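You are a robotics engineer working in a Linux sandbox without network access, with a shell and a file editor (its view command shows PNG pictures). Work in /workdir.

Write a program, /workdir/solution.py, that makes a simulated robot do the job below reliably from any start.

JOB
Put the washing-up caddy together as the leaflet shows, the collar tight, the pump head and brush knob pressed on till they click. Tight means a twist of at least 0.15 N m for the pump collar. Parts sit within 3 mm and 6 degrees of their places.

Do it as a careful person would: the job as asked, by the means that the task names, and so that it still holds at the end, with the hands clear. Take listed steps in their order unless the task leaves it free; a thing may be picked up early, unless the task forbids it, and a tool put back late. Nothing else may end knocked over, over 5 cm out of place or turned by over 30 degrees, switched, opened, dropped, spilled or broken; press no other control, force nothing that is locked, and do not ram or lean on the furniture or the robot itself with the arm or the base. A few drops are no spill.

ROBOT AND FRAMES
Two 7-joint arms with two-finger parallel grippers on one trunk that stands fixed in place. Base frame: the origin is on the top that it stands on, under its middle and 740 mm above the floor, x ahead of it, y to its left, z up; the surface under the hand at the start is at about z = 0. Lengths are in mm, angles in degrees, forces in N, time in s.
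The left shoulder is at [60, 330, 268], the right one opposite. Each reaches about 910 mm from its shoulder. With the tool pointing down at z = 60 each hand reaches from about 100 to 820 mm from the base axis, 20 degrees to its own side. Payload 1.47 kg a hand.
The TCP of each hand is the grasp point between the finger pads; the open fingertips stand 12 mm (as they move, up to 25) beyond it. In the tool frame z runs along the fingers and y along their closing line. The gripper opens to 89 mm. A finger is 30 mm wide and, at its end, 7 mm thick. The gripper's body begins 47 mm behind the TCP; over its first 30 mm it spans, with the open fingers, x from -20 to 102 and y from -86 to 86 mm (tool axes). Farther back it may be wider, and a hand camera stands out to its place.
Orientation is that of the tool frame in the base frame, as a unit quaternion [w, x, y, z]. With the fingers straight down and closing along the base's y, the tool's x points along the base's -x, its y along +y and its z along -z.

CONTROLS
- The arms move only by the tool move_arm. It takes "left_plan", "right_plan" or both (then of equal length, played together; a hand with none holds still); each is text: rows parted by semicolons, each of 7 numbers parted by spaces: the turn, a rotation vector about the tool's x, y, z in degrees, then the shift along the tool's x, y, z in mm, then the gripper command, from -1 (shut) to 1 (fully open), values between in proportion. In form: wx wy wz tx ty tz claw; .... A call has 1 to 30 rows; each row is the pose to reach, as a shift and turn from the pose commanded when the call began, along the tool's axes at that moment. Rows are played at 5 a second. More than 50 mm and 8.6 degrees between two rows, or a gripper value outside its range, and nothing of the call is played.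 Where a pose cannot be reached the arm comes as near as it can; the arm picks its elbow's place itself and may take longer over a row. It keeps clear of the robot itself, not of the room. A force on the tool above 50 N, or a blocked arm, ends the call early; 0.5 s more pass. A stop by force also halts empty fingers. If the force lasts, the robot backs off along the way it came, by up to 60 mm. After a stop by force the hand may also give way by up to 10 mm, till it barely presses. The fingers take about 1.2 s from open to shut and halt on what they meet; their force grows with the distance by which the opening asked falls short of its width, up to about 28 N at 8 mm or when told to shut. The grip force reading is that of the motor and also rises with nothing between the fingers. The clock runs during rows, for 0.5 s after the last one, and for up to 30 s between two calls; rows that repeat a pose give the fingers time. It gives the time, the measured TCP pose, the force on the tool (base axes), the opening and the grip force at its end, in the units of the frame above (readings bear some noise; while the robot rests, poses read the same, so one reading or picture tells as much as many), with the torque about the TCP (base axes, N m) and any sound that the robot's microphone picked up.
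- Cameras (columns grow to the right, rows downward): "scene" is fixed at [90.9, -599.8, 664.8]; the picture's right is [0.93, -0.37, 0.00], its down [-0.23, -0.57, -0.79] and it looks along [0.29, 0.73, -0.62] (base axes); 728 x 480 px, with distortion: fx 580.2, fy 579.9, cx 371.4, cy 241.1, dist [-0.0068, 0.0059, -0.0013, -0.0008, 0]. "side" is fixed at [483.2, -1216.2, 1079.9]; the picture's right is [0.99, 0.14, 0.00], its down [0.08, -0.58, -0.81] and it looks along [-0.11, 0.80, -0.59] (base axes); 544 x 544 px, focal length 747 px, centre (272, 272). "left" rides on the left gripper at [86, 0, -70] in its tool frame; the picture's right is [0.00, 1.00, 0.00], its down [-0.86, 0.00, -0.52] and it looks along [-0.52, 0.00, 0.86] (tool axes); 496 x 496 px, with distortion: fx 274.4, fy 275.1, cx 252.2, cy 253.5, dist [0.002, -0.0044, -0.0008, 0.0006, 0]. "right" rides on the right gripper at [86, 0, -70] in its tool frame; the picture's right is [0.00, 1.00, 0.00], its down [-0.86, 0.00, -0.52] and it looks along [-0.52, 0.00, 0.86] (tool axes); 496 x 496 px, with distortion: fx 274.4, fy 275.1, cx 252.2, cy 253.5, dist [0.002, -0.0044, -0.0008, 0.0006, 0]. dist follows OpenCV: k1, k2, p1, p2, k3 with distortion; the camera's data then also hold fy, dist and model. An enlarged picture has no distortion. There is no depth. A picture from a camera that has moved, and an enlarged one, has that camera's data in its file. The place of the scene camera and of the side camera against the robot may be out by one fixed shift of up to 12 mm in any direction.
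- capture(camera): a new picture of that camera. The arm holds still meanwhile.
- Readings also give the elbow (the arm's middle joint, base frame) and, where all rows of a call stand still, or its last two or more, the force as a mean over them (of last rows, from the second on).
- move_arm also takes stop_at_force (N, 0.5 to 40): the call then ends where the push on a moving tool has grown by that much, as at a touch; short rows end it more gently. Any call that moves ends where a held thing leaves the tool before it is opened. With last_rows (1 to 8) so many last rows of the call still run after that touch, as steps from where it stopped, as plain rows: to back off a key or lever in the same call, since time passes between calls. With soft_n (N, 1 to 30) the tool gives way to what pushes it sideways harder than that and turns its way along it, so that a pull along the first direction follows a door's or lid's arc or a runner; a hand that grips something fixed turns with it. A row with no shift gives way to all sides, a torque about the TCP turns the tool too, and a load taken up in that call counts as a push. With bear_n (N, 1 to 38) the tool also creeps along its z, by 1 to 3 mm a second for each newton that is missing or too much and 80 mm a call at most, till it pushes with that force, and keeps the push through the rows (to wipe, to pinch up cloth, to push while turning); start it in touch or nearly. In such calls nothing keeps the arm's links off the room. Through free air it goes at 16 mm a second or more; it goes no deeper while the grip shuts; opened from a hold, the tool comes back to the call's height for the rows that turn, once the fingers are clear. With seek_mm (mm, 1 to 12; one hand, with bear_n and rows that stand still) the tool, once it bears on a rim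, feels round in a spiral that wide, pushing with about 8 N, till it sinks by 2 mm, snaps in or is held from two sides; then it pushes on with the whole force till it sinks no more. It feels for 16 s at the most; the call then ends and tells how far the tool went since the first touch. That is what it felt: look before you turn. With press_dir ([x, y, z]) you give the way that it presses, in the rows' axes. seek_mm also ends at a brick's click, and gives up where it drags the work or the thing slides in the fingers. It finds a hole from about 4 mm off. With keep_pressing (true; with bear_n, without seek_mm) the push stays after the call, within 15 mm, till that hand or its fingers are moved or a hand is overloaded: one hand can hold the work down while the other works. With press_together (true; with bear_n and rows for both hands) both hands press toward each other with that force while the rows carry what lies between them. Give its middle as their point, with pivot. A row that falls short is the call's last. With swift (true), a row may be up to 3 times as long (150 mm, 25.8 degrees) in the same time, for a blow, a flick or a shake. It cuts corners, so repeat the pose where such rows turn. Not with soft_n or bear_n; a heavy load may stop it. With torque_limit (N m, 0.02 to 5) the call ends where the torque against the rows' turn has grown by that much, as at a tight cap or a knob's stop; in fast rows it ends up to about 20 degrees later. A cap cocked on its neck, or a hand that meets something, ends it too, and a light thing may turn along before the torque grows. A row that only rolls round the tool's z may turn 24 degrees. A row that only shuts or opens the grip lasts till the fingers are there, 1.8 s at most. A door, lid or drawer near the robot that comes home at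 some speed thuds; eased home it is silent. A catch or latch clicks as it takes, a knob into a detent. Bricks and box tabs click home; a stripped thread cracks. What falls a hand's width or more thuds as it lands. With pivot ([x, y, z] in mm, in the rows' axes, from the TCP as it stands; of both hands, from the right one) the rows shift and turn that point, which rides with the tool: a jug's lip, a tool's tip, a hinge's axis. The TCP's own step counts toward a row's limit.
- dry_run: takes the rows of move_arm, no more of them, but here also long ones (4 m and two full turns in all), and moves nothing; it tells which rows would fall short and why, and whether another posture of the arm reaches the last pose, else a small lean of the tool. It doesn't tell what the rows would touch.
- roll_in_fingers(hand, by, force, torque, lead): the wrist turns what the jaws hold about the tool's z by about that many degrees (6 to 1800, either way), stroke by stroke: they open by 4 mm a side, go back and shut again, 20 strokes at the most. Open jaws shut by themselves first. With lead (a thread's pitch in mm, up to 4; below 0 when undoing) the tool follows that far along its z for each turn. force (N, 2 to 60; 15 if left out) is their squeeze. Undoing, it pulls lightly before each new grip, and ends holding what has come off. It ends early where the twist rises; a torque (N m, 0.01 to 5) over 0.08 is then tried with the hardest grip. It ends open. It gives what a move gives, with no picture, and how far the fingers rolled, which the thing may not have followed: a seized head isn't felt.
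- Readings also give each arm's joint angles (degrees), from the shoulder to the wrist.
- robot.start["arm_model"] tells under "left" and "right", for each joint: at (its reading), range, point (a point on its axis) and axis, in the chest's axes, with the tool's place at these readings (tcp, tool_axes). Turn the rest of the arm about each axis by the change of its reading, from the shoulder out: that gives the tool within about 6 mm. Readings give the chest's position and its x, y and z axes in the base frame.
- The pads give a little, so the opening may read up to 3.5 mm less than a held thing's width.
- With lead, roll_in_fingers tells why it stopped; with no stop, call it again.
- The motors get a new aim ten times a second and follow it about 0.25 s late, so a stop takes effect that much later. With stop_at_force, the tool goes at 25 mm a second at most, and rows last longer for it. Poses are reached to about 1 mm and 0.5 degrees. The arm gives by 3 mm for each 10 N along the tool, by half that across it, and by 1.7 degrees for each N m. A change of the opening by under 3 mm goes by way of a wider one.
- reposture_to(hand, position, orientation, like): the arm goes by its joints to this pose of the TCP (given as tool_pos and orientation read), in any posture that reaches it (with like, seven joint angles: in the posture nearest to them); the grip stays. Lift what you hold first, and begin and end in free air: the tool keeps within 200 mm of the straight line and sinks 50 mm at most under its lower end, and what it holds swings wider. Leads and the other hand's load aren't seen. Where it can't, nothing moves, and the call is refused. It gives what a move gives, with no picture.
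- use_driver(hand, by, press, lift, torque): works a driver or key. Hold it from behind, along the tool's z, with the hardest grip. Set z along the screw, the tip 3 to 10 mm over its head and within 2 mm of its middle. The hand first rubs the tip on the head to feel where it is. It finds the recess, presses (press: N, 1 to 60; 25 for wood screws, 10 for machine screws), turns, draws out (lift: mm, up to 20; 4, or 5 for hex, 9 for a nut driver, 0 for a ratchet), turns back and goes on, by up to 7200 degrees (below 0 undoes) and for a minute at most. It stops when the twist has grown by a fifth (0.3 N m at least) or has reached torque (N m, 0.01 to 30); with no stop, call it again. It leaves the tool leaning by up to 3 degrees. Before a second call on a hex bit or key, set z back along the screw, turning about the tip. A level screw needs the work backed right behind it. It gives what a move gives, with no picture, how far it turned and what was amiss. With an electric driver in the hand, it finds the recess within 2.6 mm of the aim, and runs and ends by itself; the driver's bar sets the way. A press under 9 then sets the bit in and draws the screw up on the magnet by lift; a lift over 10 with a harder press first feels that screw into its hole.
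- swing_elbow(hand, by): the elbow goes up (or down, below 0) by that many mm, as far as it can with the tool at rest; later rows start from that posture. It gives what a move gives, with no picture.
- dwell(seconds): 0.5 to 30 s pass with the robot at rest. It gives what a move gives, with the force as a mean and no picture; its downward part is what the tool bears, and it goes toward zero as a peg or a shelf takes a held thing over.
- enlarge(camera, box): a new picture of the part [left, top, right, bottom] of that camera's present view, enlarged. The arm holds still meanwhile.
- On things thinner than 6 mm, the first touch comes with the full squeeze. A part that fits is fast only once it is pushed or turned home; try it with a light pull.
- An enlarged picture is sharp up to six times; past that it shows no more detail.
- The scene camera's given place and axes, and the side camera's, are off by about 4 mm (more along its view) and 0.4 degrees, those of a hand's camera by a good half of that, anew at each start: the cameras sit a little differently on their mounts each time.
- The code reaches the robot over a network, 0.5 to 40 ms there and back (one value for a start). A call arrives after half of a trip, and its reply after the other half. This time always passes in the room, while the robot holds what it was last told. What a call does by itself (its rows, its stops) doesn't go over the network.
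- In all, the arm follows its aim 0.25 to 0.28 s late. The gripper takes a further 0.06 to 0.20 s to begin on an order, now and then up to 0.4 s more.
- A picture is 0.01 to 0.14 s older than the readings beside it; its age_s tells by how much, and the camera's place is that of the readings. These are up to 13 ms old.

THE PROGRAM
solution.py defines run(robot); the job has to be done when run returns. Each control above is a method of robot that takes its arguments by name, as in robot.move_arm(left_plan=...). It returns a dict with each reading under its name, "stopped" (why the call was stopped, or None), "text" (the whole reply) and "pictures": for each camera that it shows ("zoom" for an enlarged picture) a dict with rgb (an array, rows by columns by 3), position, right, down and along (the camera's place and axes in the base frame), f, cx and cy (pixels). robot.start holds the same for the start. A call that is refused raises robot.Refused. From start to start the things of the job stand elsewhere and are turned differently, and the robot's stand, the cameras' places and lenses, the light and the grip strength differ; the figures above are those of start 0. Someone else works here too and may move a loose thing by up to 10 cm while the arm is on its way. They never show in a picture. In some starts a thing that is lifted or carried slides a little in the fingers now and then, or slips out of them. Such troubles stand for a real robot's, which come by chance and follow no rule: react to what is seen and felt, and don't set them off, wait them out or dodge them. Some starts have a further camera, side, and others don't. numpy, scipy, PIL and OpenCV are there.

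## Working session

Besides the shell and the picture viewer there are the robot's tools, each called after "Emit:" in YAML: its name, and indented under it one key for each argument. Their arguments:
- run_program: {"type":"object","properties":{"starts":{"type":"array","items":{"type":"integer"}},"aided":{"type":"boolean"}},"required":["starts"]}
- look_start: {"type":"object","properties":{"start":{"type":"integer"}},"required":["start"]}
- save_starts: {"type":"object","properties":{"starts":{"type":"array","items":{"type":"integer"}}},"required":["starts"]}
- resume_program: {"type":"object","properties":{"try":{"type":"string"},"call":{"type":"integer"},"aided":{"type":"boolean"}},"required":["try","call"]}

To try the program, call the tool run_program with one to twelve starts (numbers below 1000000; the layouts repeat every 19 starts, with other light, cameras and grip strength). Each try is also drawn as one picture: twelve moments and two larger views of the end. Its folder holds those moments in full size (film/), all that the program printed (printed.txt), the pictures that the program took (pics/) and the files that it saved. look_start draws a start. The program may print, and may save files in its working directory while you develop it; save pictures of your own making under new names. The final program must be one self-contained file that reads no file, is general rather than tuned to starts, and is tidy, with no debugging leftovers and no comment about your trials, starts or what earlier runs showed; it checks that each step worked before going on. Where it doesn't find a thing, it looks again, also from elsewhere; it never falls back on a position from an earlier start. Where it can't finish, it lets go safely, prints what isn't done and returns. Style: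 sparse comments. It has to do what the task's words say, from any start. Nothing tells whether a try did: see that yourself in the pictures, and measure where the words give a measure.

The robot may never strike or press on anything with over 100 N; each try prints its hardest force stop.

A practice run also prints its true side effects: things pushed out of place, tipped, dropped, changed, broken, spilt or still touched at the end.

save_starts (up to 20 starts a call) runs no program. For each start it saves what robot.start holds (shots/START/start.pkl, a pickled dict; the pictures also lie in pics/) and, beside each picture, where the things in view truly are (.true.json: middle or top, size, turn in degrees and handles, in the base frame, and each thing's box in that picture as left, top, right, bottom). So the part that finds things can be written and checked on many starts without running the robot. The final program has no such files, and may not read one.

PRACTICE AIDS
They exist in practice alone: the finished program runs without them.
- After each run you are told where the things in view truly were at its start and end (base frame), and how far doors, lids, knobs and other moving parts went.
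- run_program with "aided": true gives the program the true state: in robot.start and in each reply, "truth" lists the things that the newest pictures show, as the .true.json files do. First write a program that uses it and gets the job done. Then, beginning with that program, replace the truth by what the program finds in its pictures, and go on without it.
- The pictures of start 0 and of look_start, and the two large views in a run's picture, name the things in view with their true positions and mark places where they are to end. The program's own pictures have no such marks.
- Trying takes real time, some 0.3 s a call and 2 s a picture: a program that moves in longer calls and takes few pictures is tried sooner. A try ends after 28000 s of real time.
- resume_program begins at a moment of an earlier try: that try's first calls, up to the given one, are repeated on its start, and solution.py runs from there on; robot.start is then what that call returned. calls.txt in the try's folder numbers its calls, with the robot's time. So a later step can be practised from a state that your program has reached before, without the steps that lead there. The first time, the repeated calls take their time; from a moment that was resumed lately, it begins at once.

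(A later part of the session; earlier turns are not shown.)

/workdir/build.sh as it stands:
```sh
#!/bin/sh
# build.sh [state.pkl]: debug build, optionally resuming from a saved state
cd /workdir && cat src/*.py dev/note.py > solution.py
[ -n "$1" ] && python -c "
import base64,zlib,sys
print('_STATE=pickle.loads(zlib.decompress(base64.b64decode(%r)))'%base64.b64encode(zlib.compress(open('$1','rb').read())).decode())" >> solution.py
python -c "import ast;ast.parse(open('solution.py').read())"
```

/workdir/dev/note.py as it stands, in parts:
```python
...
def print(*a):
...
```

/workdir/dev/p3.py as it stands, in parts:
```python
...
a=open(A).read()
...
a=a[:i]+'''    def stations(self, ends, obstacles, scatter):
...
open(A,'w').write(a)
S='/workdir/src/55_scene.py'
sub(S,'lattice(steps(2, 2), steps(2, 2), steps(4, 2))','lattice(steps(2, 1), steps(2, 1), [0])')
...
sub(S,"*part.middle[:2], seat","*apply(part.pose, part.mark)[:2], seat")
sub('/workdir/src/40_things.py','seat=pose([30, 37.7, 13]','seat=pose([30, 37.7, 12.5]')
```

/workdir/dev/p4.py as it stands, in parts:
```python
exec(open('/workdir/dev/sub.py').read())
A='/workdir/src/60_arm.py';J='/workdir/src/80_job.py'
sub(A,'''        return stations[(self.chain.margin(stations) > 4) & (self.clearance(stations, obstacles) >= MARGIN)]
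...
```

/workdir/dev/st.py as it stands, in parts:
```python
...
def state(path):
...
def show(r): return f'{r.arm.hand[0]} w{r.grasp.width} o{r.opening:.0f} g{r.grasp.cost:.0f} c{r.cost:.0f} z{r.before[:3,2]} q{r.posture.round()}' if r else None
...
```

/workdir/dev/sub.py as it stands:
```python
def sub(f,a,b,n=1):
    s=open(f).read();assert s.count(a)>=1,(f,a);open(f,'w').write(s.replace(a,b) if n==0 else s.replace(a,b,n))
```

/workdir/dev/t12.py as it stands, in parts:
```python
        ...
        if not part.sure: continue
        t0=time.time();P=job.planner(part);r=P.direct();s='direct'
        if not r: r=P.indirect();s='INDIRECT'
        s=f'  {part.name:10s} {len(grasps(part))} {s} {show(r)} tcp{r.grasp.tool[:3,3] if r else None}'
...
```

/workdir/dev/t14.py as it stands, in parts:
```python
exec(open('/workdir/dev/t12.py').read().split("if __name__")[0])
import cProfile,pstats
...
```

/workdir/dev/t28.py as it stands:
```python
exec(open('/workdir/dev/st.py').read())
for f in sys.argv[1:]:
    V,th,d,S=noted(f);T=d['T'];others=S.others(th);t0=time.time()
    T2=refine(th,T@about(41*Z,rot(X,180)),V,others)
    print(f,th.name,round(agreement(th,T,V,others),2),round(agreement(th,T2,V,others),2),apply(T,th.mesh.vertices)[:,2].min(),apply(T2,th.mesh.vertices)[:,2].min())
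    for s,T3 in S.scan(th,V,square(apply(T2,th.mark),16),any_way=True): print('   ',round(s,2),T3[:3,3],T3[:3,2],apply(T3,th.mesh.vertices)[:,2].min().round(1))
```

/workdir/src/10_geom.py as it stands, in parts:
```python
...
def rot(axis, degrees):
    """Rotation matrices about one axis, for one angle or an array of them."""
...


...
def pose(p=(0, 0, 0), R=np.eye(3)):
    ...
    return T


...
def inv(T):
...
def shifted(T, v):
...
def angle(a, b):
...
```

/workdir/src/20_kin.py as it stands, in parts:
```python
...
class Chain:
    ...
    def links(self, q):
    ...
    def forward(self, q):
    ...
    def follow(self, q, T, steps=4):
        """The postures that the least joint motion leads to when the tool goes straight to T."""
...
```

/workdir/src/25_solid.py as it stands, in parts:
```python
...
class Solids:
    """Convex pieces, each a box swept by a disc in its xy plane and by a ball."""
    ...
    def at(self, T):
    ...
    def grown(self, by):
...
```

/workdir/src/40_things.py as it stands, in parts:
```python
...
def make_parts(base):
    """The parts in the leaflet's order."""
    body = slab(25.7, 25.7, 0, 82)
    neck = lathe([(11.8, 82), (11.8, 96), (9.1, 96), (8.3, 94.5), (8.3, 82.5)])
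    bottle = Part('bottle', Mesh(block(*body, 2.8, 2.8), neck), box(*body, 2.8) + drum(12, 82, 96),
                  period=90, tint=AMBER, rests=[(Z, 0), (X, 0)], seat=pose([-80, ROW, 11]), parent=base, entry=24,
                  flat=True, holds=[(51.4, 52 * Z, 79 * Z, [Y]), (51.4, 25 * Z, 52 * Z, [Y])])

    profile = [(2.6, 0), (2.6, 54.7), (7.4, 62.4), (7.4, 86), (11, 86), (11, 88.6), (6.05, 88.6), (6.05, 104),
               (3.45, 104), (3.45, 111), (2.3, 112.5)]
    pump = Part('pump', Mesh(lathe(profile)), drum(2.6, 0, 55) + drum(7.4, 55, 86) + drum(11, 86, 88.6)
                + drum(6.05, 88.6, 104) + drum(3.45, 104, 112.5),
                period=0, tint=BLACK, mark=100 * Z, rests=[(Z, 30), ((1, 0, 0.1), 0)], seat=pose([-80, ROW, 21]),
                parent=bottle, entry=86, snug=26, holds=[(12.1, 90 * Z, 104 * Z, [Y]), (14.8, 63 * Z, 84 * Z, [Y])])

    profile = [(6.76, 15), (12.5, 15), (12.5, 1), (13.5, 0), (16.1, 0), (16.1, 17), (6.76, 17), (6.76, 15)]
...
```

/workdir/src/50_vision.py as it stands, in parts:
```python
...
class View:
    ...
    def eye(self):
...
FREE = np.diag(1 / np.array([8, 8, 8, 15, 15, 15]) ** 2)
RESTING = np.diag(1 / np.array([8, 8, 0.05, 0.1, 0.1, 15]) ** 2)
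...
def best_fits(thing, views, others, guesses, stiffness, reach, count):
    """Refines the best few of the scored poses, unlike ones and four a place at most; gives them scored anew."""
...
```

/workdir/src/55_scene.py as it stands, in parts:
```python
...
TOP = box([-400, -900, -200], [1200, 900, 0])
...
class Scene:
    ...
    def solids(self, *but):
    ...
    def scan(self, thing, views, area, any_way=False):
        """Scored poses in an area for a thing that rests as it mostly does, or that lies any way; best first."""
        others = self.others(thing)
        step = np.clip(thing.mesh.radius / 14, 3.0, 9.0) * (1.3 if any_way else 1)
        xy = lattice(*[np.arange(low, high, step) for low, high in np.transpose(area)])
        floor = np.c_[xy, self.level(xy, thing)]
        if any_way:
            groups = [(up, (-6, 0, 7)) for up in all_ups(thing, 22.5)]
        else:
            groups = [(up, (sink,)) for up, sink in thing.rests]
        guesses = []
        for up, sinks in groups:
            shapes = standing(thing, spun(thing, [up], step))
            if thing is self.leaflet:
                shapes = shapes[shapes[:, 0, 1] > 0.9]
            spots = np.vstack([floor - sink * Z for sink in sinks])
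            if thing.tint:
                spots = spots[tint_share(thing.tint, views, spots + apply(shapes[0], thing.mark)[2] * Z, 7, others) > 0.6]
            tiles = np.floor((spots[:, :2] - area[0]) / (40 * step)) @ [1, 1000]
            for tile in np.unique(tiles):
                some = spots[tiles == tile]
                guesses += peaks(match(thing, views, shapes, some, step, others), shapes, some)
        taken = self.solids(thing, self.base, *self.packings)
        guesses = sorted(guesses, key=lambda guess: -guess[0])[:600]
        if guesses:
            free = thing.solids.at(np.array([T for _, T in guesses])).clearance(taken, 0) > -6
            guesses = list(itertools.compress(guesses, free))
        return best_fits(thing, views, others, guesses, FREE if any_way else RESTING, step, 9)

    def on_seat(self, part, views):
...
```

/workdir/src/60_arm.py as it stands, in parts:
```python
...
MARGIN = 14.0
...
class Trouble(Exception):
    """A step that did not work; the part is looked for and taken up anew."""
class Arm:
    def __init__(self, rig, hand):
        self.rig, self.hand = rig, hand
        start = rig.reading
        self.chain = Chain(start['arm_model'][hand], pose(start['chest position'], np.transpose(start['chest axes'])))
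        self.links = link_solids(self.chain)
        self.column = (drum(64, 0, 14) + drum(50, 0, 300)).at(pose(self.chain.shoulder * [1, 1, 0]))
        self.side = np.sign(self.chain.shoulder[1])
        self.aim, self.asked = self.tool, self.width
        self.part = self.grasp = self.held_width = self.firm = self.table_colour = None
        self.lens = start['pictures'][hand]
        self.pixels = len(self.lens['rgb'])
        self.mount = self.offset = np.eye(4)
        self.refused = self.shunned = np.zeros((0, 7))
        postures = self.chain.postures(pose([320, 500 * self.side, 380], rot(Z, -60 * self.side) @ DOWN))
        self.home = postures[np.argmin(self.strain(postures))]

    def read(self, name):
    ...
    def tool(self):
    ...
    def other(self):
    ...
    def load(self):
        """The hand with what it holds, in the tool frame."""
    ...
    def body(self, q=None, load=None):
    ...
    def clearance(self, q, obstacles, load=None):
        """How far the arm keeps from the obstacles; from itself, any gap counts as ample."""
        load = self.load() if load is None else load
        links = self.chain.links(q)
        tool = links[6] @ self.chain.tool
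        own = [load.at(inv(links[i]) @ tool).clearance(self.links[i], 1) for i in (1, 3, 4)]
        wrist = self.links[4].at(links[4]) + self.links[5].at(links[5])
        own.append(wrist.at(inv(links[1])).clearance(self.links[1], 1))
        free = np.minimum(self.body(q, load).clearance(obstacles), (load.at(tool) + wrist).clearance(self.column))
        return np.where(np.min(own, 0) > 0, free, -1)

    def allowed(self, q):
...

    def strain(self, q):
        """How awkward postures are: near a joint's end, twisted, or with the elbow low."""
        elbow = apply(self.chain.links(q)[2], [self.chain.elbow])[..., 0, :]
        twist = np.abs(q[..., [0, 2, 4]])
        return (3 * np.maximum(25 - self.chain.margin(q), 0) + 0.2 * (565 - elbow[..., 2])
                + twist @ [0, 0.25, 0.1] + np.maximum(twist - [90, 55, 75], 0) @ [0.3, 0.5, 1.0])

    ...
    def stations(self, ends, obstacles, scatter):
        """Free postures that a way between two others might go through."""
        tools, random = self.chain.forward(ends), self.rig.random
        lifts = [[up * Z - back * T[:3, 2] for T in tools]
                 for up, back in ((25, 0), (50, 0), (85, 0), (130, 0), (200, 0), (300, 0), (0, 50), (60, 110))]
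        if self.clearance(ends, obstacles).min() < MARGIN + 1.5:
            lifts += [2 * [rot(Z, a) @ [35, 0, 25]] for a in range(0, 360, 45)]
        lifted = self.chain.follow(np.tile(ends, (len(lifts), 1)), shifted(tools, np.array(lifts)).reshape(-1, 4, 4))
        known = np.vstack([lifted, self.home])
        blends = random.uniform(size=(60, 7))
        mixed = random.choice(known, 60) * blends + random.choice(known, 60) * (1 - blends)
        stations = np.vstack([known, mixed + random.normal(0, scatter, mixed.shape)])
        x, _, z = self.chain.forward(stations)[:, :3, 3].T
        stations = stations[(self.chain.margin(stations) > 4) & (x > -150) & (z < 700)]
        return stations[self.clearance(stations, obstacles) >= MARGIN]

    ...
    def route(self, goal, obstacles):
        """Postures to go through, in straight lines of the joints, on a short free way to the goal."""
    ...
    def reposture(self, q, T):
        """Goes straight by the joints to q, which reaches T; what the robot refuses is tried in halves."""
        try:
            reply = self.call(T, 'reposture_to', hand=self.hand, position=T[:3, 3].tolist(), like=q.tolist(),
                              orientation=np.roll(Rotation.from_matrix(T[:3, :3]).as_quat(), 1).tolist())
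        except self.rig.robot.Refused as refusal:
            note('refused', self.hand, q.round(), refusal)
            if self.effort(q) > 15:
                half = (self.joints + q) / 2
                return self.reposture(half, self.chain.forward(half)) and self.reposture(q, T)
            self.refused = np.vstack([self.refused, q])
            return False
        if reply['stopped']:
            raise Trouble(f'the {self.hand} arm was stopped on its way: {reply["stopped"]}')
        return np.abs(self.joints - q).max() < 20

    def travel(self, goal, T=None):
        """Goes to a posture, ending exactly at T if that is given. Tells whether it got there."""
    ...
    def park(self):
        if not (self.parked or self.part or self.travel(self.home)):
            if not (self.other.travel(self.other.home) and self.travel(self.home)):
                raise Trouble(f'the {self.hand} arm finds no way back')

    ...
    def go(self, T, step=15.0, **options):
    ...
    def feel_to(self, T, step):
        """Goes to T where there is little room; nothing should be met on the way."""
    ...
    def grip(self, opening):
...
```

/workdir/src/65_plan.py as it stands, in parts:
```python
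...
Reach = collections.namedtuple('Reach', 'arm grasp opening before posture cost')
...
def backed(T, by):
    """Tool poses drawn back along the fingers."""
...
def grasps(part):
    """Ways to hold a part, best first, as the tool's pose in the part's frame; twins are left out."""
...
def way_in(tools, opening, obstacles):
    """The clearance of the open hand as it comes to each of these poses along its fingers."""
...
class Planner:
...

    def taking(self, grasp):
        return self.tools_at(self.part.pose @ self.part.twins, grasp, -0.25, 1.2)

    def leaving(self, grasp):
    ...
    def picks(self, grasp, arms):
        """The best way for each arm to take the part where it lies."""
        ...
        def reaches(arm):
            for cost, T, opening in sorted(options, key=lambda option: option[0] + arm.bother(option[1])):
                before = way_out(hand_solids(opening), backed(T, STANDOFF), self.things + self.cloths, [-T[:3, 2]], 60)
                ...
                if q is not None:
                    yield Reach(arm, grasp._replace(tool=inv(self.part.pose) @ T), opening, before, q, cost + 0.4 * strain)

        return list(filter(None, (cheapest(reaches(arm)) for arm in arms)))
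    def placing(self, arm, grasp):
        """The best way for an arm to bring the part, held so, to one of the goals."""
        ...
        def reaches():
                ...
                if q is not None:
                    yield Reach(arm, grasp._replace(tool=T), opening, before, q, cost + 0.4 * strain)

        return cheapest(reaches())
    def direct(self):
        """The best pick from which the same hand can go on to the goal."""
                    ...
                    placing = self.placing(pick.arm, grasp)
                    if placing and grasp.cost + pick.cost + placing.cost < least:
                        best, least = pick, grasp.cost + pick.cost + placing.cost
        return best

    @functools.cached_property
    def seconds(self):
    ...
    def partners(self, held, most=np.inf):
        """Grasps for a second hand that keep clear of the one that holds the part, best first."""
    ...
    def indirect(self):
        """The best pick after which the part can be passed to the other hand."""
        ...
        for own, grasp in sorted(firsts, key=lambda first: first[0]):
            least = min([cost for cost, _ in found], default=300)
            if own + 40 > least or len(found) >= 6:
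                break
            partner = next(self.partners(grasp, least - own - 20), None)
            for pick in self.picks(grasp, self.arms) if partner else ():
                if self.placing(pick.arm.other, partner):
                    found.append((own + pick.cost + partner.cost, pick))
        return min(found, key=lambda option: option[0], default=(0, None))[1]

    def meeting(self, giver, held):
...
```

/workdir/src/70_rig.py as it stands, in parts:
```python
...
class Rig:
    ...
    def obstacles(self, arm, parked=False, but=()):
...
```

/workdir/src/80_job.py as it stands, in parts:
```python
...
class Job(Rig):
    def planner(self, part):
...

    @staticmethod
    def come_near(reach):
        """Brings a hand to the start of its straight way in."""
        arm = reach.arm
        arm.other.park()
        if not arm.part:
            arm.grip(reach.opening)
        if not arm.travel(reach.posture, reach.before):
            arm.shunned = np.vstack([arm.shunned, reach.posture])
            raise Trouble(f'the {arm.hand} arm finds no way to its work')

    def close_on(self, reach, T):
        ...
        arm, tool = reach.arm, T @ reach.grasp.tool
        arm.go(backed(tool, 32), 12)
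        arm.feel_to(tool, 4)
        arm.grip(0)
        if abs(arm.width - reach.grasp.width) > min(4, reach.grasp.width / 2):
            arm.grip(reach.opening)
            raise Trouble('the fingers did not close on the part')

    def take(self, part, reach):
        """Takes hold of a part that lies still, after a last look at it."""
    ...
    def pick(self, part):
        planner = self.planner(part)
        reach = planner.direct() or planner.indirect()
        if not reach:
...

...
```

```bash
cd /workdir; cat > /tmp/p.py <<'EOF'
exec(open('dev/sub.py').read())
sub('src/55_scene.py',"""        return best_fits(thing, views, others, guesses, FREE if any_way else RESTING, step, 9)
""","""        if not any_way:
            return best_fits(thing, views, others, guesses, RESTING, step, 9)
        ground = TOP + self.solids(*self.parts)
        return [(score + 0.02 * min(thing.solids.at(T).clearance(ground, 0) + 2, 0), T)
                for score, T in best_fits(thing, views, others, guesses, FREE, step, 9)]
""")
sub('src/55_scene.py',"or that lies any way; best first.","or that lies any way.")
sub('src/60_arm.py',"""        return np.where(np.min(own, 0) > 0, free, -1)
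""","""        own = np.min(own, 0)
        return np.where(own > 0, free, np.minimum(free, MARGIN - 1 + own / 2))
""")
sub('src/60_arm.py',"""            if not (self.other.travel(self.other.home) and self.travel(self.home)):
""","""            if not ((self.other.parked or self.other.travel(self.other.home)) and self.travel(self.home)):
""")
sub('src/60_arm.py',"""        known = np.vstack([lifted, self.home])
""","""        known = np.vstack([lifted, self.home, *self.trail])
""")
sub('src/60_arm.py',"""        self.refused = self.shunned = np.zeros((0, 7))
""","""        self.refused = self.shunned = np.zeros((0, 7))
        self.trail = collections.deque(maxlen=6)
""")
sub('src/60_arm.py',"""            raise Trouble(f'the {self.hand} arm was stopped on its way: {reply["stopped"]}')
""","""            raise Trouble(f'the {self.hand} arm was stopped on its way: {reply["stopped"]}')
        self.trail.append(self.joints)
""")
sub('src/65_plan.py',"""    def taking(self, grasp):
""","""    @staticmethod
    def crowding(arm, tool, opening):
        \"\"\"A cost for going so near the robot's own parts that it may refuse to.\"\"\"
        parts = arm.column + arm.other.column + arm.other.body(arm.other.home, Solids())
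        return 10 * (10 - way_in(tool[None], opening, parts.grown(15))[0])

    def taking(self, grasp):
""")
sub('src/65_plan.py',"""                    yield Reach(arm, grasp._replace(tool=inv(self.part.pose) @ T), opening, before, q, cost + 0.4 * strain)
""","""                    cost += 0.4 * strain + self.crowding(arm, T, opening)
                    yield Reach(arm, grasp._replace(tool=inv(self.part.pose) @ T), opening, before, q, cost)
""")
sub('src/65_plan.py',"""                    yield Reach(arm, grasp._replace(tool=T), opening, before, q, cost + 0.4 * strain)
""","""                    cost += 0.4 * strain + self.crowding(arm, T, opening)
                    yield Reach(arm, grasp._replace(tool=T), opening, before, q, cost)
""")
sub('src/80_job.py',"""        arm.go(backed(tool, 32), 12)
        arm.feel_to(tool, 4)
        arm.grip(0)
""","""        try:
            arm.go(backed(tool, 32), 12)
            arm.feel_to(tool, 4)
        except Trouble:
            arm.shun(reach.posture)
            raise
        arm.grip(0)
""")
sub('src/80_job.py',"""            arm.shunned = np.vstack([arm.shunned, reach.posture])
""","""            arm.shun(reach.posture)
""")
sub('src/60_arm.py',"""    def strain(self, q):
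""","""    def shun(self, q):
        self.shunned = np.vstack([self.shunned, q])

    def strain(self, q):
""")
EOF
python /tmp/p.py; cat > dev/t29.py <<'EOF'
exec(open('/workdir/dev/st.py').read())
job=state('/workdir/runs/029_start12/s68.pkl');S=job.scene;a=job.arms[0]
print(a.joints,a.clearance(a.joints,job.obstacles(a)))
for k in range(4):
    t0=time.time();w=a.route(a.home,job.obstacles(a));print(None if w is None else np.c_[w,a.chain.forward(w)[:,:3,3]].round(),time.time()-t0)
job=state('/workdir/runs/029_start12/s54.pkl');S=job.scene
t0=time.time();print(show(job.planner(S.parts[0]).direct()),time.time()-t0)
EOF
python dev/t29.py; python dev/t28.py runs/029_start7/n{6,15}.pkl
```

```text
[ 67.3 -50.8  60.5 159.5  -1.7  96.7 127. ] 10.629242652757078
None 1.9527912139892578
[[  67.  -51.   60.  160.   -2.   97.  127.   89.  218.  198.]
 [  83.  -52.   55.  134.   -4.   87.  136. -106.  113.  313.]
 [  75.  -61.   37.  134.  -27.  114.  134.   83.  205.  434.]
 [ -33.  -31.   -0.  121.   -0.   91.   87.  320.  500.  380.]] 0.6793241500854492
None 1.691558837890625
None 1.8783032894134521
l w51.4 o58 g38 c208 z[ 0.8  0.5 -0.3] q[  6. -37. 131. 145.   1.  82. 152.] 2.058759927749634
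runs/029_start7/n6.pkl bottle 0.75 0.71 -9.458539031024813 0.40522384793301836
    0.6 [524.4 340.5  85.3] [-0.2 -0.2 -0.9] -9.5
    0.6 [524.4 340.5  85.3] [-0.2 -0.2 -0.9] -9.5
    0.71 [507.6 320.7   7.8] [0.2 0.2 0.9] 0.4
    0.71 [507.6 320.7   7.8] [0.2 0.2 0.9] 0.4
runs/029_start7/n15.pkl bottle 0.73 0.68 -9.80434927229824 0.5739897220803645
    0.57 [524.5 341.1  84.8] [-0.2 -0.3 -0.9] -9.8
    0.57 [524.5 341.1  84.8] [-0.2 -0.3 -0.9] -9.8
    0.68 [507.7 320.5   7.9] [0.2 0.2 0.9] 0.6
    0.67 [507.6 320.4   7.2] [0.2 0.3 0.9] -0.5
```

```bash
cd /workdir; cat > dev/t30.py <<'EOF'
exec(open('/workdir/dev/st.py').read())
job=state('/workdir/runs/029_start12/s54.pkl');S=job.scene
P=job.planner(S.parts[0]);n=0
for g in grasps(S.parts[0]):
    if len(P.taking(g)) and len(P.leaving(g)):
        n+=1
        if n>60: break
        for r in P.picks(g,job.arms):
            T=S.parts[0].pose@r.grasp.tool
            pl=P.placing(r.arm,g)
            print(n,show(r),'crowd',round(P.crowding(r.arm,T,r.opening)),'place',pl and round(pl.cost))
print(show(P.indirect()))
job=state('/workdir/runs/029_start12/s68.pkl');S=job.scene;a=job.arms[0];O=job.obstacles(a)
q=a.joints;links=a.chain.links(q);tool=links[6]@a.chain.tool;load=a.load()
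print([load.at(inv(links[i]) @ tool).clearance(a.links[i], 30) for i in (1, 3, 4)],(a.links[4].at(links[4]) + a.links[5].at(links[5])).at(inv(links[1])).clearance(a.links[1], 30))
for j in range(7):
    print(j,[np.round(a.clearance(q+d*np.eye(7)[j],O),1) for d in(-20,-10,-5,-2,2,5,10,20)])
EOF
python dev/t30.py
```

```text
1 l w51.4 o58 g24 c238 z[ 0.8  0.4 -0.5] q[ 32. -30. 103. 156.   4.  74. 147.] crowd 180 place 13
1 r w51.4 o58 g24 c300 z[ 0.8  0.4 -0.5] q[ -19.  -90.   97.   91. -143.  -44. -113.] crowd 180 place 14
2 l w51.4 o58 g25 c235 z[ 0.8  0.4 -0.5] q[ 32. -30. 103. 156.   4.  74. 147.] crowd 179 place 13
2 r w51.4 o58 g25 c297 z[ 0.8  0.4 -0.5] q[ -19.  -90.   97.   91. -143.  -44. -113.] crowd 179 place 14
3 l w51.4 o65 g27 c229 z[ 0.8  0.5 -0.3] q[-146.   78.  -65.  142.   30.   94.  117.] crowd 159 place 13
4 l w51.4 o58 g27 c238 z[ 0.8  0.5 -0.3] q[  6. -37. 131. 146.   1.  81. 152.] crowd 164 place 13
4 r w51.4 o58 g27 c314 z[ 0.8  0.5 -0.3] q[ 164.  107.  -87.   86. -147.  -48.  -98.] crowd 164 place 11
5 l w51.4 o58 g27 c241 z[ 0.8  0.4 -0.5] q[ 29. -31. 106. 155.   5.  73. 147.] crowd 181 place 13
5 r w51.4 o58 g27 c303 z[ 0.8  0.4 -0.5] q[ -18.  -95.   93.   92. -135.  -46. -118.] crowd 181 place 17
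6 l w51.4 o58 g28 c240 z[ 0.8  0.4 -0.5] q[ 30. -31. 106. 155.   5.  73. 147.] crowd 180 place 13
6 r w51.4 o58 g28 c302 z[ 0.8  0.4 -0.5] q[ -18.  -95.   93.   92. -135.  -46. -118.] crowd 180 place 17
7 l w51.4 o58 g30 c234 z[ 0.8  0.4 -0.5] q[ 32. -30. 103. 156.   4.  74. 147.] crowd 178 place 13
7 r w51.4 o58 g30 c296 z[ 0.8  0.4 -0.5] q[ -19.  -90.   97.   92. -143.  -44. -113.] crowd 178 place 14
8 l w51.4 o58 g32 c238 z[ 0.8  0.4 -0.5] q[ 30. -31. 106. 155.   5.  74. 147.] crowd 179 place 13
8 r w51.4 o58 g32 c300 z[ 0.8  0.4 -0.5] q[ -18.  -95.   93.   92. -135.  -47. -118.] crowd 179 place 17
9 l w51.4 o65 g32 c225 z[ 0.8  0.5 -0.3] q[-146.   78.  -66.  141.   30.   94.  117.] crowd 156 place 13
10 l w51.4 o58 g33 c251 z[ 0.8  0.4 -0.5] q[ 34. -30. 101. 157.   4.  75. 147.] crowd 188 place 13
10 r w51.4 o58 g33 c293 z[ 0.8  0.4 -0.5] q[147.  64. -42.  91. 145. -43. -58.] crowd 188 place 12
11 l w51.4 o58 g33 c232 z[ 0.8  0.4 -0.5] q[ 32. -30. 103. 155.   4.  75. 147.] crowd 176 place 13
11 r w51.4 o58 g33 c294 z[ 0.8  0.4 -0.5] q[ -19.  -90.   97.   92. -143.  -44. -113.] crowd 176 place 14
12 l w51.4 o58 g33 c235 z[ 0.8  0.4 -0.5] q[ 30. -31. 106. 155.   5.  74. 147.] crowd 178 place 13
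12 r w51.4 o58 g33 c273 z[ 0.8  0.4 -0.5] q[146.  63. -37.  92. 140. -45. -53.] crowd 178 place 17
13 l w51.4 o58 g34 c223 z[ 0.8  0.5 -0.3] q[  6. -37. 131. 145.   1.  82. 152.] crowd 150 place 13
14 l w51.4 o65 g34 c225 z[ 0.8  0.5 -0.3] q[-146.   78.  -66.  141.   30.   94.  117.] crowd 155 place 12
15 l w51.4 o58 g34 c243 z[ 0.8  0.4 -0.5] q[ 34. -30. 100. 156.   4.  75. 147.] crowd 182 place 13
15 r w51.4 o58 g34 c304 z[ 0.8  0.4 -0.5] q[151.  68. -51.  90. 158. -41. -68.] crowd 182 place 12
18 l w51.4 o58 g36 c216 z[ 0.8  0.5 -0.3] q[  6. -37. 131. 145.   1.  82. 152.] crowd 142 place 14
19 l w51.4 o58 g37 c275 z[ 0.6  0.3 -0.7] q[ 93. -20.  33. 167. -11.  71. -23.] crowd 210 place 16
19 r w51.4 o58 g37 c345 z[ 0.6  0.3 -0.7] q[ -29.  -69.  109.   90. -153.  -42.   62.] crowd 210 place 23
20 l w51.4 o58 g37 c274 z[ 0.6  0.3 -0.7] q[ 93. -20.  33. 167. -11.  71. 157.] crowd 210 place 13
21 l w51.4 o58 g37 c233 z[ 0.8  0.4 -0.5] q[ 30. -31. 106. 155.   5.  74. 147.] crowd 176 place 13
21 r w51.4 o58 g37 c271 z[ 0.8  0.4 -0.5] q[146.  63. -37.  92. 140. -45. -53.] crowd 176 place 17
22 l w51.4 o58 g38 c208 z[ 0.8  0.5 -0.3] q[  6. -37. 131. 145.   1.  82. 152.] crowd 134 place 14
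23 l w51.4 o58 g39 c230 z[ 0.8  0.4 -0.5] q[ 32. -30. 103. 155.   4.  75. 147.] crowd 174 place 13
23 r w51.4 o58 g39 c292 z[ 0.8  0.4 -0.5] q[ -18.  -90.   97.   92. -143.  -44. -113.] crowd 174 place 14
24 l w51.4 o58 g39 c264 z[ 0.6  0.3 -0.7] q[ 93. -20.  33. 166. -10.  71. -23.] crowd 203 place 16
24 r w51.4 o58 g39 c334 z[ 0.6  0.3 -0.7] q[ -29.  -69.  109.   90. -153.  -42.   62.] crowd 203 place 23
25 l w51.4 o58 g39 c263 z[ 0.6  0.3 -0.7] q[ 93. -20.  33. 166. -10.  71. 157.] crowd 203 place 13
26 l w51.4 o58 g39 c234 z[ 0.8  0.4 -0.5] q[ 34. -30. 100. 156.   4.  75. 147.] crowd 176 place 13
26 r w51.4 o58 g39 c296 z[ 0.8  0.4 -0.5] q[151.  68. -51.  90. 158. -41. -68.] crowd 176 place 12
27 l w51.4 o58 g40 c308 z[ 0.6  0.3 -0.7] q[112. -19.  12. 167. -16.  74. -18.] crowd 233 place 17
28 l w51.4 o58 g40 c309 z[ 0.6  0.3 -0.7] q[112. -19.  12. 167. -16.  74. 162.] crowd 233 place 15
29 l w51.4 o65 g40 c224 z[ 0.8  0.5 -0.3] q[-147.   78.  -66.  141.   30.   94.  117.] crowd 154 place 12
30 l w51.4 o58 g41 c237 z[ 0.8  0.4 -0.5] q[ 28. -31. 108. 154.   6.  73. 147.] crowd 178 place 14
30 r w51.4 o58 g41 c274 z[ 0.8  0.4 -0.5] q[146.  64. -38.  91. 141. -45. -53.] crowd 178 place 13
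31 l w51.4 o58 g42 c225 z[ 0.8  0.4 -0.5] q[ 34. -30. 100. 156.   4.  75. 147.] crowd 170 place 13
31 r w51.4 o58 g42 c287 z[ 0.8  0.4 -0.5] q[152.  68. -51.  90. 158. -41. -68.] crowd 170 place 12
32 l w51.4 o58 g43 c199 z[ 0.8  0.5 -0.3] q[  6. -37. 132. 144.   1.  82. 152.] crowd 125 place 15
33 l w51.4 o58 g44 c252 z[ 0.6  0.3 -0.7] q[ 93. -20.  33. 166. -10.  71. -23.] crowd 195 place 16
34 l w51.4 o58 g44 c252 z[ 0.6  0.3 -0.7] q[ 93. -20.  33. 166. -10.  71. 157.] crowd 195 place 13
35 l w51.4 o58 g45 c234 z[ 0.8  0.4 -0.5] q[ 28. -31. 108. 154.   6.  74. 147.] crowd 176 place 14
35 r w51.4 o58 g45 c271 z[ 0.8  0.4 -0.5] q[146.  64. -38.  92. 141. -45. -53.] crowd 176 place 13
36 l w51.4 o58 g45 c230 z[ 0.8  0.4 -0.5] q[ 30. -31. 106. 154.   5.  75. 147.] crowd 172 place 13
36 r w51.4 o58 g45 c267 z[ 0.8  0.4 -0.5] q[146.  63. -37.  92. 140. -45. -53.] crowd 172 place 16
37 l w51.4 o58 g47 c296 z[ 0.6  0.3 -0.7] q[ 97. -22.  29. 167. -11.  73. -23.] crowd 225 place 17
38 l w51.4 o58 g47 c296 z[ 0.6  0.3 -0.7] q[ 97. -22.  29. 167. -11.  73. 157.] crowd 225 place 14
39 l w51.4 o58 g48 c219 z[ 0.8  0.4 -0.5] q[ 35. -30. 100. 156.   4.  76. 147.] crowd 164 place 13
39 r w51.4 o58 g48 c281 z[ 0.8  0.4 -0.5] q[152.  68. -51.  90. 158. -41. -68.] crowd 164 place 12
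40 l w51.4 o58 g48 c191 z[ 0.8  0.5 -0.3] q[  6. -38. 132. 144.   1.  82. 152.] crowd 117 place 17
41 l w51.4 o65 g48 c220 z[ 0.8  0.4 -0.5] q[ 32. -30. 103. 155.   4.  75. 147.] crowd 171 place 13
41 r w51.4 o65 g48 c258 z[ 0.8  0.4 -0.5] q[145.  62. -37.  92. 140. -46. -53.] crowd 171 place 13
42 l w51.4 o58 g48 c237 z[ 0.6  0.3 -0.7] q[ 90. -19.  37. 166. -10.  70. -23.] crowd 184 place 17
42 r w51.4 o58 g48 c300 z[ 0.6  0.3 -0.7] q[ 152.   69.  -71.   90. -152.  -42.   62.] crowd 184 place 22
43 l w51.4 o58 g48 c226 z[ 0.6  0.3 -0.7] q[ 90. -19.  37. 166. -10.  70. -23.] crowd 176 place 17
43 r w51.4 o58 g48 c289 z[ 0.6  0.3 -0.7] q[ 152.   69.  -72.   90. -152.  -42.   62.] crowd 176 place 22
44 l w51.4 o58 g48 c225 z[ 0.6  0.3 -0.7] q[ 90. -19.  37. 166. -10.  70. 157.] crowd 176 place 14
45 l w51.4 o58 g48 c237 z[ 0.6  0.3 -0.7] q[ 90. -19.  37. 166. -10.  70. 157.] crowd 184 place 14
46 l w51.4 o58 g50 c241 z[ 0.6  0.3 -0.7] q[ 94. -20.  33. 166. -10.  72. -23.] crowd 187 place 16
47 l w51.4 o58 g50 c241 z[ 0.6  0.3 -0.7] q[ 94. -20.  33. 166. -10.  72. 157.] crowd 187 place 13
48 l w51.4 o58 g52 c218 z[ 0.6  0.3 -0.7] q[ 90. -19.  36. 166. -10.  71. -23.] crowd 172 place 17
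48 r w51.4 o58 g52 c282 z[ 0.6  0.3 -0.7] q[ 153.   72.  -76.   91. -146.  -44.   57.] crowd 172 place 22
49 l w51.4 o58 g52 c218 z[ 0.6  0.3 -0.7] q[ 90. -19.  36. 166. -10.  71. 157.] crowd 172 place 14
50 l w51.4 o58 g53 c231 z[ 0.8  0.4 -0.5] q[ 28. -31. 108. 154.   6.  74. 147.] crowd 172 place 14
50 r w51.4 o58 g53 c268 z[ 0.8  0.4 -0.5] q[146.  64. -38.  92. 141. -45. -53.] crowd 172 place 13
51 l w51.4 o58 g53 c264 z[ 0.8  0.4 -0.5] q[ 35. -24.  98. 157.  -2.  75. 152.] crowd 198 place 14
51 r w51.4 o58 g53 c306 z[ 0.8  0.4 -0.5] q[147.  63. -42.  92. 145. -43. -58.] crowd 198 place 12
52 l w51.4 o58 g55 c285 z[ 0.6  0.3 -0.7] q[ 97. -22.  29. 167. -11.  73. -23.] crowd 218 place 17
53 l w51.4 o58 g55 c285 z[ 0.6  0.3 -0.7] q[ 97. -22.  29. 167. -11.  73. 157.] crowd 218 place 14
54 l w51.4 o58 g56 c187 z[ 0.8  0.5 -0.3] q[  5. -38. 132. 144.   1.  83. 152.] crowd 113 place 21
55 l w51.4 o58 g57 c210 z[ 0.8  0.4 -0.5] q[ 35. -30. 100. 155.   4.  76. 147.] crowd 155 place 13
55 r w51.4 o58 g57 c272 z[ 0.8  0.4 -0.5] q[152.  68. -51.  90. 158. -42. -68.] crowd 155 place 12
56 l w51.4 o58 g58 c215 z[ 0.6  0.3 -0.7] q[ 90. -19.  36. 166. -10.  71. -23.] crowd 168 place 17
56 r w51.4 o58 g58 c279 z[ 0.6  0.3 -0.7] q[ 153.   72.  -76.   91. -146.  -44.   57.] crowd 168 place 22
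57 l w51.4 o58 g58 c214 z[ 0.6  0.3 -0.7] q[ 90. -19.  36. 166. -10.  71. 157.] crowd 168 place 14
58 l w51.4 o58 g58 c226 z[ 0.6  0.3 -0.7] q[ 94. -20.  33. 166. -10.  72. -23.] crowd 176 place 16
59 l w51.4 o58 g58 c225 z[ 0.6  0.3 -0.7] q[ 94. -20.  33. 166. -10.  72. 157.] crowd 176 place 13
60 l w51.4 o58 g60 c257 z[ 0.8  0.4 -0.5] q[ 37. -29.  98. 157.   3.  75. 147.] crowd 193 place 14
60 r w51.4 o58 g60 c305 z[ 0.8  0.4 -0.5] q[149.  65. -46.  91. 151. -42. -63.] crowd 193 place 12
l w51.4 o58 g117 c227 z[-0.2 -0.1 -1. ] q[ -10.  -14.   16.  158. -164.  -49. -158.]
[array(-4.7), array(30.), array(20.8)] 30.0
0 [np.float64(-0.5), np.float64(10.6), np.float64(10.6), np.float64(10.6), np.float64(10.6), np.float64(10.6), np.float64(10.6), np.float64(10.6)]
1 [np.float64(10.6), np.float64(10.6), np.float64(10.6), np.float64(10.6), np.float64(10.6), np.float64(10.6), np.float64(-0.3), np.float64(-21.2)]
2 [np.float64(21.9), np.float64(11.6), np.float64(11.0), np.float64(10.8), np.float64(10.5), np.float64(10.5), np.float64(10.6), np.float64(7.0)]
3 [np.float64(31.3), np.float64(40.0), np.float64(35.9), np.float64(11.9), np.float64(9.4), np.float64(-4.3), np.float64(-26.2), np.float64(-44.6)]
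4 [np.float64(37.7), np.float64(27.0), np.float64(11.8), np.float64(10.8), np.float64(10.8), np.float64(7.4), np.float64(-8.0), np.float64(-34.8)]
5 [np.float64(-4.0), np.float64(7.3), np.float64(15.1), np.float64(20.4), np.float64(7.4), np.float64(1.8), np.float64(-16.8), np.float64(-51.8)]
6 [np.float64(9.1), np.float64(8.7), np.float64(9.3), np.float64(10.0), np.float64(11.3), np.float64(12.5), np.float64(18.9), np.float64(14.3)]
```

```bash
cd /workdir; cat > dev/t30.py <<'EOF'
exec(open('/workdir/dev/st.py').read())
job=state('/workdir/runs/029_start12/s54.pkl');S=job.scene
P=job.planner(S.parts[0]);part=S.parts[0];firsts=[]
for grasp in grasps(part):
    slip = grasp.cost - 0.7 * angle(grasp.tool[:3, 2], -Z)
    tools = P.taking(grasp) if slip < 130 else ()
    if len(tools): firsts.append((slip + 0.8 * angle(tools[:, :3, 2], -Z).min(), grasp))
for own,g in sorted(firsts,key=lambda f:f[0])[:40]:
    partner=next(P.partners(g),None)
    print(round(own),g.tool[:3,3],g.tool[:3,2],partner and round(partner.cost))
    if partner:
      for r in P.picks(g,job.arms):
        T=S.parts[0].pose@r.grasp.tool
        pl=P.placing(r.arm.other,partner)
        print('    ',show(r),'crowd',round(P.crowding(r.arm,T,r.opening)),'place',pl and round(pl.cost))
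EOF
python dev/t30.py
```

```text
33 [16.3  0.  34.1] [-1.   0.   0.3] 0
33 [-16.3   0.   34.1] [1.  0.  0.3] 0
39 [17.8  0.  33.7] [-1.   0.   0.3] 0
39 [-17.8   0.   33.7] [1.  0.  0.3] 0
     l w51.4 o58 g101 c329 z[-0.2 -0.1 -1. ] q[ -11.  -18.   18.  159. -162.  -52. -158.] crowd 221 place 12
40 [-12.    0.   77.5] [ 0.7  0.  -0.7] None
40 [12.   0.  77.5] [-0.7  0.  -0.7] None
41 [-7.7  0.  81.7] [ 0.7  0.  -0.7] None
41 [ 7.7  0.  81.7] [-0.7  0.  -0.7] None
44 [-8.8  0.  82.8] [ 0.7  0.  -0.7] None
44 [ 8.8  0.  82.8] [-0.7  0.  -0.7] None
44 [-13.    0.   78.5] [ 0.7  0.  -0.7] None
44 [13.   0.  78.5] [-0.7  0.  -0.7] None
46 [17.7  0.  27.6] [-1.   0.   0.3] 0
46 [-17.7   0.   27.6] [1.  0.  0.3] 0
     l w51.4 o58 g107 c266 z[-0.2 -0.1 -1. ] q[ -10.  -15.   17.  159. -163.  -49. -158.] crowd 176 place 12
46 [19.2  0.  33.3] [-1.   0.   0.3] 0
46 [-19.2   0.   33.3] [1.  0.  0.3] 0
     l w51.4 o58 g108 c333 z[-0.2 -0.1 -1. ] q[  15.  -16.   -4.  159. -168.  -48. -148.] crowd 218 place 12
49 [-9.8  0.  83.8] [ 0.7  0.  -0.7] None
49 [ 9.8  0.  83.8] [-0.7  0.  -0.7] None
51 [-7.7  0.  78.8] [ 0.5  0.  -0.9] None
52 [-14.1   0.   79.6] [ 0.7  0.  -0.7] None
52 [14.1  0.  79.6] [-0.7  0.  -0.7] None
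52 [-8.5  0.  80.1] [ 0.5  0.  -0.9] None
53 [-5.2  0.  86.3] [ 0.7  0.  -0.7] None
53 [-4.2  0.  85.2] [ 0.7  0.  -0.7] None
53 [ 4.2  0.  85.2] [-0.7  0.  -0.7] None
53 [ 5.2  0.  86.3] [-0.7  0.  -0.7] None
54 [19.1  0.  27.2] [-1.   0.   0.3] 0
54 [-19.1   0.   27.2] [1.  0.  0.3] 0
54 [-2.5  0.  81.8] [ 0.5  0.  -0.9] None
55 [-10.9   0.   84.9] [ 0.7  0.  -0.7] None
55 [10.9  0.  84.9] [-0.7  0.  -0.7] None
55 [16.4  0.  22.7] [-1.   0.   0.3] 0
55 [-16.4   0.   22.7] [1.  0.  0.3] 0
     l w51.4 o58 g117 c227 z[-0.2 -0.1 -1. ] q[ -10.  -14.   16.  158. -164.  -49. -158.] crowd 138 place 12
55 [-3.3  0.  83.1] [ 0.5  0.  -0.9] None
56 [-6.3  0.  87.4] [ 0.7  0.  -0.7] None
56 [ 6.3  0.  87.4] [-0.7  0.  -0.7] None
57 [-9.2  0.  81.4] [ 0.5  0.  -0.9] None
59 [-4.   0.  84.4] [ 0.5  0.  -0.9] None
60 [-12.9   0.   75.8] [ 0.5  0.  -0.9] None
60 [-10.    0.   82.7] [ 0.5  0.  -0.9] None
```

```bash
cd /workdir; cat > /tmp/p.py <<'EOF'
exec(open('dev/sub.py').read())
sub('src/40_things.py',"""                  flat=True, holds=[(51.4, 52 * Z, 79 * Z, [Y]), (51.4, 25 * Z, 52 * Z, [Y])])
""","""                  flat=True, holds=[(51.4, 52 * Z, 79 * Z, [Y]), (51.4, 25 * Z, 52 * Z, [Y])],
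                  handles=[(51.4, 3 * Z, 25 * Z, [Y])])
""")
sub('src/65_plan.py',"""                    if placing and grasp.cost + pick.cost + placing.cost < least:
                        best, least = pick, grasp.cost + pick.cost + placing.cost
        return best
""","""                    if placing and grasp.cost + pick.cost + placing.cost < least:
                        least = grasp.cost + pick.cost + placing.cost
                        best = pick._replace(cost=least)
        return best
""")
sub('src/65_plan.py',"""            least = min([cost for cost, _ in found], default=300)
            if own + 40 > least or len(found) >= 6:
                break
""","""            least = min([pick.cost for pick in found], default=300)
            if own + 40 > least or len(found) >= 6 and least < 200 or len(found) >= 30:
                break
""")
sub('src/65_plan.py',"""                    found.append((own + pick.cost + partner.cost, pick))
        return min(found, key=lambda option: option[0], default=(0, None))[1]
""","""                    found.append(pick._replace(cost=own + pick.cost + partner.cost))
        return min(found, key=lambda pick: pick.cost, default=None)

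    def first(self):
        \"\"\"How to take the part up: so that one hand can fit it, unless that is very awkward.\"\"\"
        direct = self.direct()
        if direct and direct.cost < 220:
            return direct
        indirect = self.indirect()
        return indirect if not direct or indirect and indirect.cost + 60 < direct.cost else direct
""")
sub('src/80_job.py',"planner.direct() or planner.indirect()","planner.first()")
EOF
python /tmp/p.py; cat > dev/t30.py <<'EOF'
exec(open('/workdir/dev/st.py').read())
job=state('/workdir/runs/029_start12/s54.pkl');S=job.scene
P=job.planner(S.parts[0]);part=S.parts[0];firsts=[]
for f in (P.direct,P.indirect,P.first):
    t0=time.time();r=f();print(show(r),r.grasp.tool[:3,3],P.crowding(r.arm,part.pose@r.grasp.tool,r.opening),time.time()-t0)
EOF
python dev/t30.py
```

```text
l w51.4 o58 g38 c260 z[ 0.8  0.5 -0.3] q[  6. -37. 131. 145.   1.  82. 152.] [15.4  0.  80.4] 133.6386343682534 1.892784833908081
l w51.4 o58 g110 c167 z[-0.2 -0.1 -1. ] q[ -25.  -13.   27.  157. -162.  -50. -163.] [16.3 -0.   9.6] 30.11957506683018 2.6665687561035156
l w51.4 o58 g110 c167 z[-0.2 -0.1 -1. ] q[ -25.  -13.   27.  157. -162.  -50. -163.] [16.3 -0.   9.6] 30.11957506683018 4.396740674972534
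```

```bash
cd /workdir; cat > /tmp/p.py <<'EOF'
exec(open('dev/sub.py').read())
sub('src/60_arm.py',"""        if self.clearance(ends, obstacles).min() < MARGIN + 1.5:
            lifts += [2 * [rot(Z, a) @ [35, 0, 25]] for a in range(0, 360, 45)]
        lifted = self.chain.follow(np.tile(ends, (len(lifts), 1)), shifted(tools, np.array(lifts)).reshape(-1, 4, 4))
        known = np.vstack([lifted, self.home, *self.trail])
""","""        tight = ends[self.clearance(ends, obstacles) < MARGIN + 1.5]
        if len(tight):
            lifts += [2 * [rot(Z, a) @ [35, 0, 25]] for a in range(0, 360, 45)]
        lifted = self.chain.follow(np.tile(ends, (len(lifts), 1)), shifted(tools, np.array(lifts)).reshape(-1, 4, 4))
        nudged = tight[:, None] + 14 * np.vstack([np.eye(7), -np.eye(7)])
        known = np.vstack([lifted, *nudged, self.home, *self.trail])
""")
sub('dev/t12.py',"r=P.direct();s='direct'\n        if not r: r=P.indirect();s='INDIRECT'","r=P.first();s=''")
EOF
python /tmp/p.py; python dev/t29.py
```

```text
[ 67.3 -50.8  60.5 159.5  -1.7  96.7 127. ] 10.629242652757078
[[ 67. -51.  60. 160.  -2.  97. 127.  89. 218. 198.]
 [ 67. -51.  60. 160.  -2.  97. 141.  89. 218. 198.]
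 [ 59. -68.  32. 146.  -1. 107. 124.  80. 203. 311.]
 [-33. -31.  -0. 121.  -0.  91.  87. 320. 500. 380.]] 1.679736614227295
[[ 67. -51.  60. 160.  -2.  97. 127.  89. 218. 198.]
 [ 67. -51.  60. 160.  -2.  97. 141.  89. 218. 198.]
 [ 52. -75.  51. 149.  12. 101. 130.  46. 174. 259.]
 [-33. -31.  -0. 121.  -0.  91.  87. 320. 500. 380.]] 0.8969292640686035
[[ 67. -51.  60. 160.  -2.  97. 127.  89. 218. 198.]
 [ 67. -51.  60. 146.  -2.  97. 127.  16. 157. 241.]
 [ 64. -50.  37. 119. -33. 127.  97.  89. 218. 498.]
 [-33. -31.  -0. 121.  -0.  91.  87. 320. 500. 380.]] 2.13664174079895
[[ 67. -51.  60. 160.  -2.  97. 127.  89. 218. 198.]
 [ 67. -51.  60. 146.  -2.  97. 127.  16. 157. 241.]
 [ 64. -50.  37. 119. -33. 127.  97.  89. 218. 498.]
 [-33. -31.  -0. 121.  -0.  91.  87. 320. 500. 380.]] 2.1198666095733643
l w51.4 o58 g38 c260 z[ 0.8  0.5 -0.3] q[  6. -37. 131. 145.   1.  82. 152.] 2.1699509620666504
```

```bash
cd /workdir; ./build.sh; cat last.sh
```

```text
ls -d /workdir/runs/* | tail -${1:-1}
```

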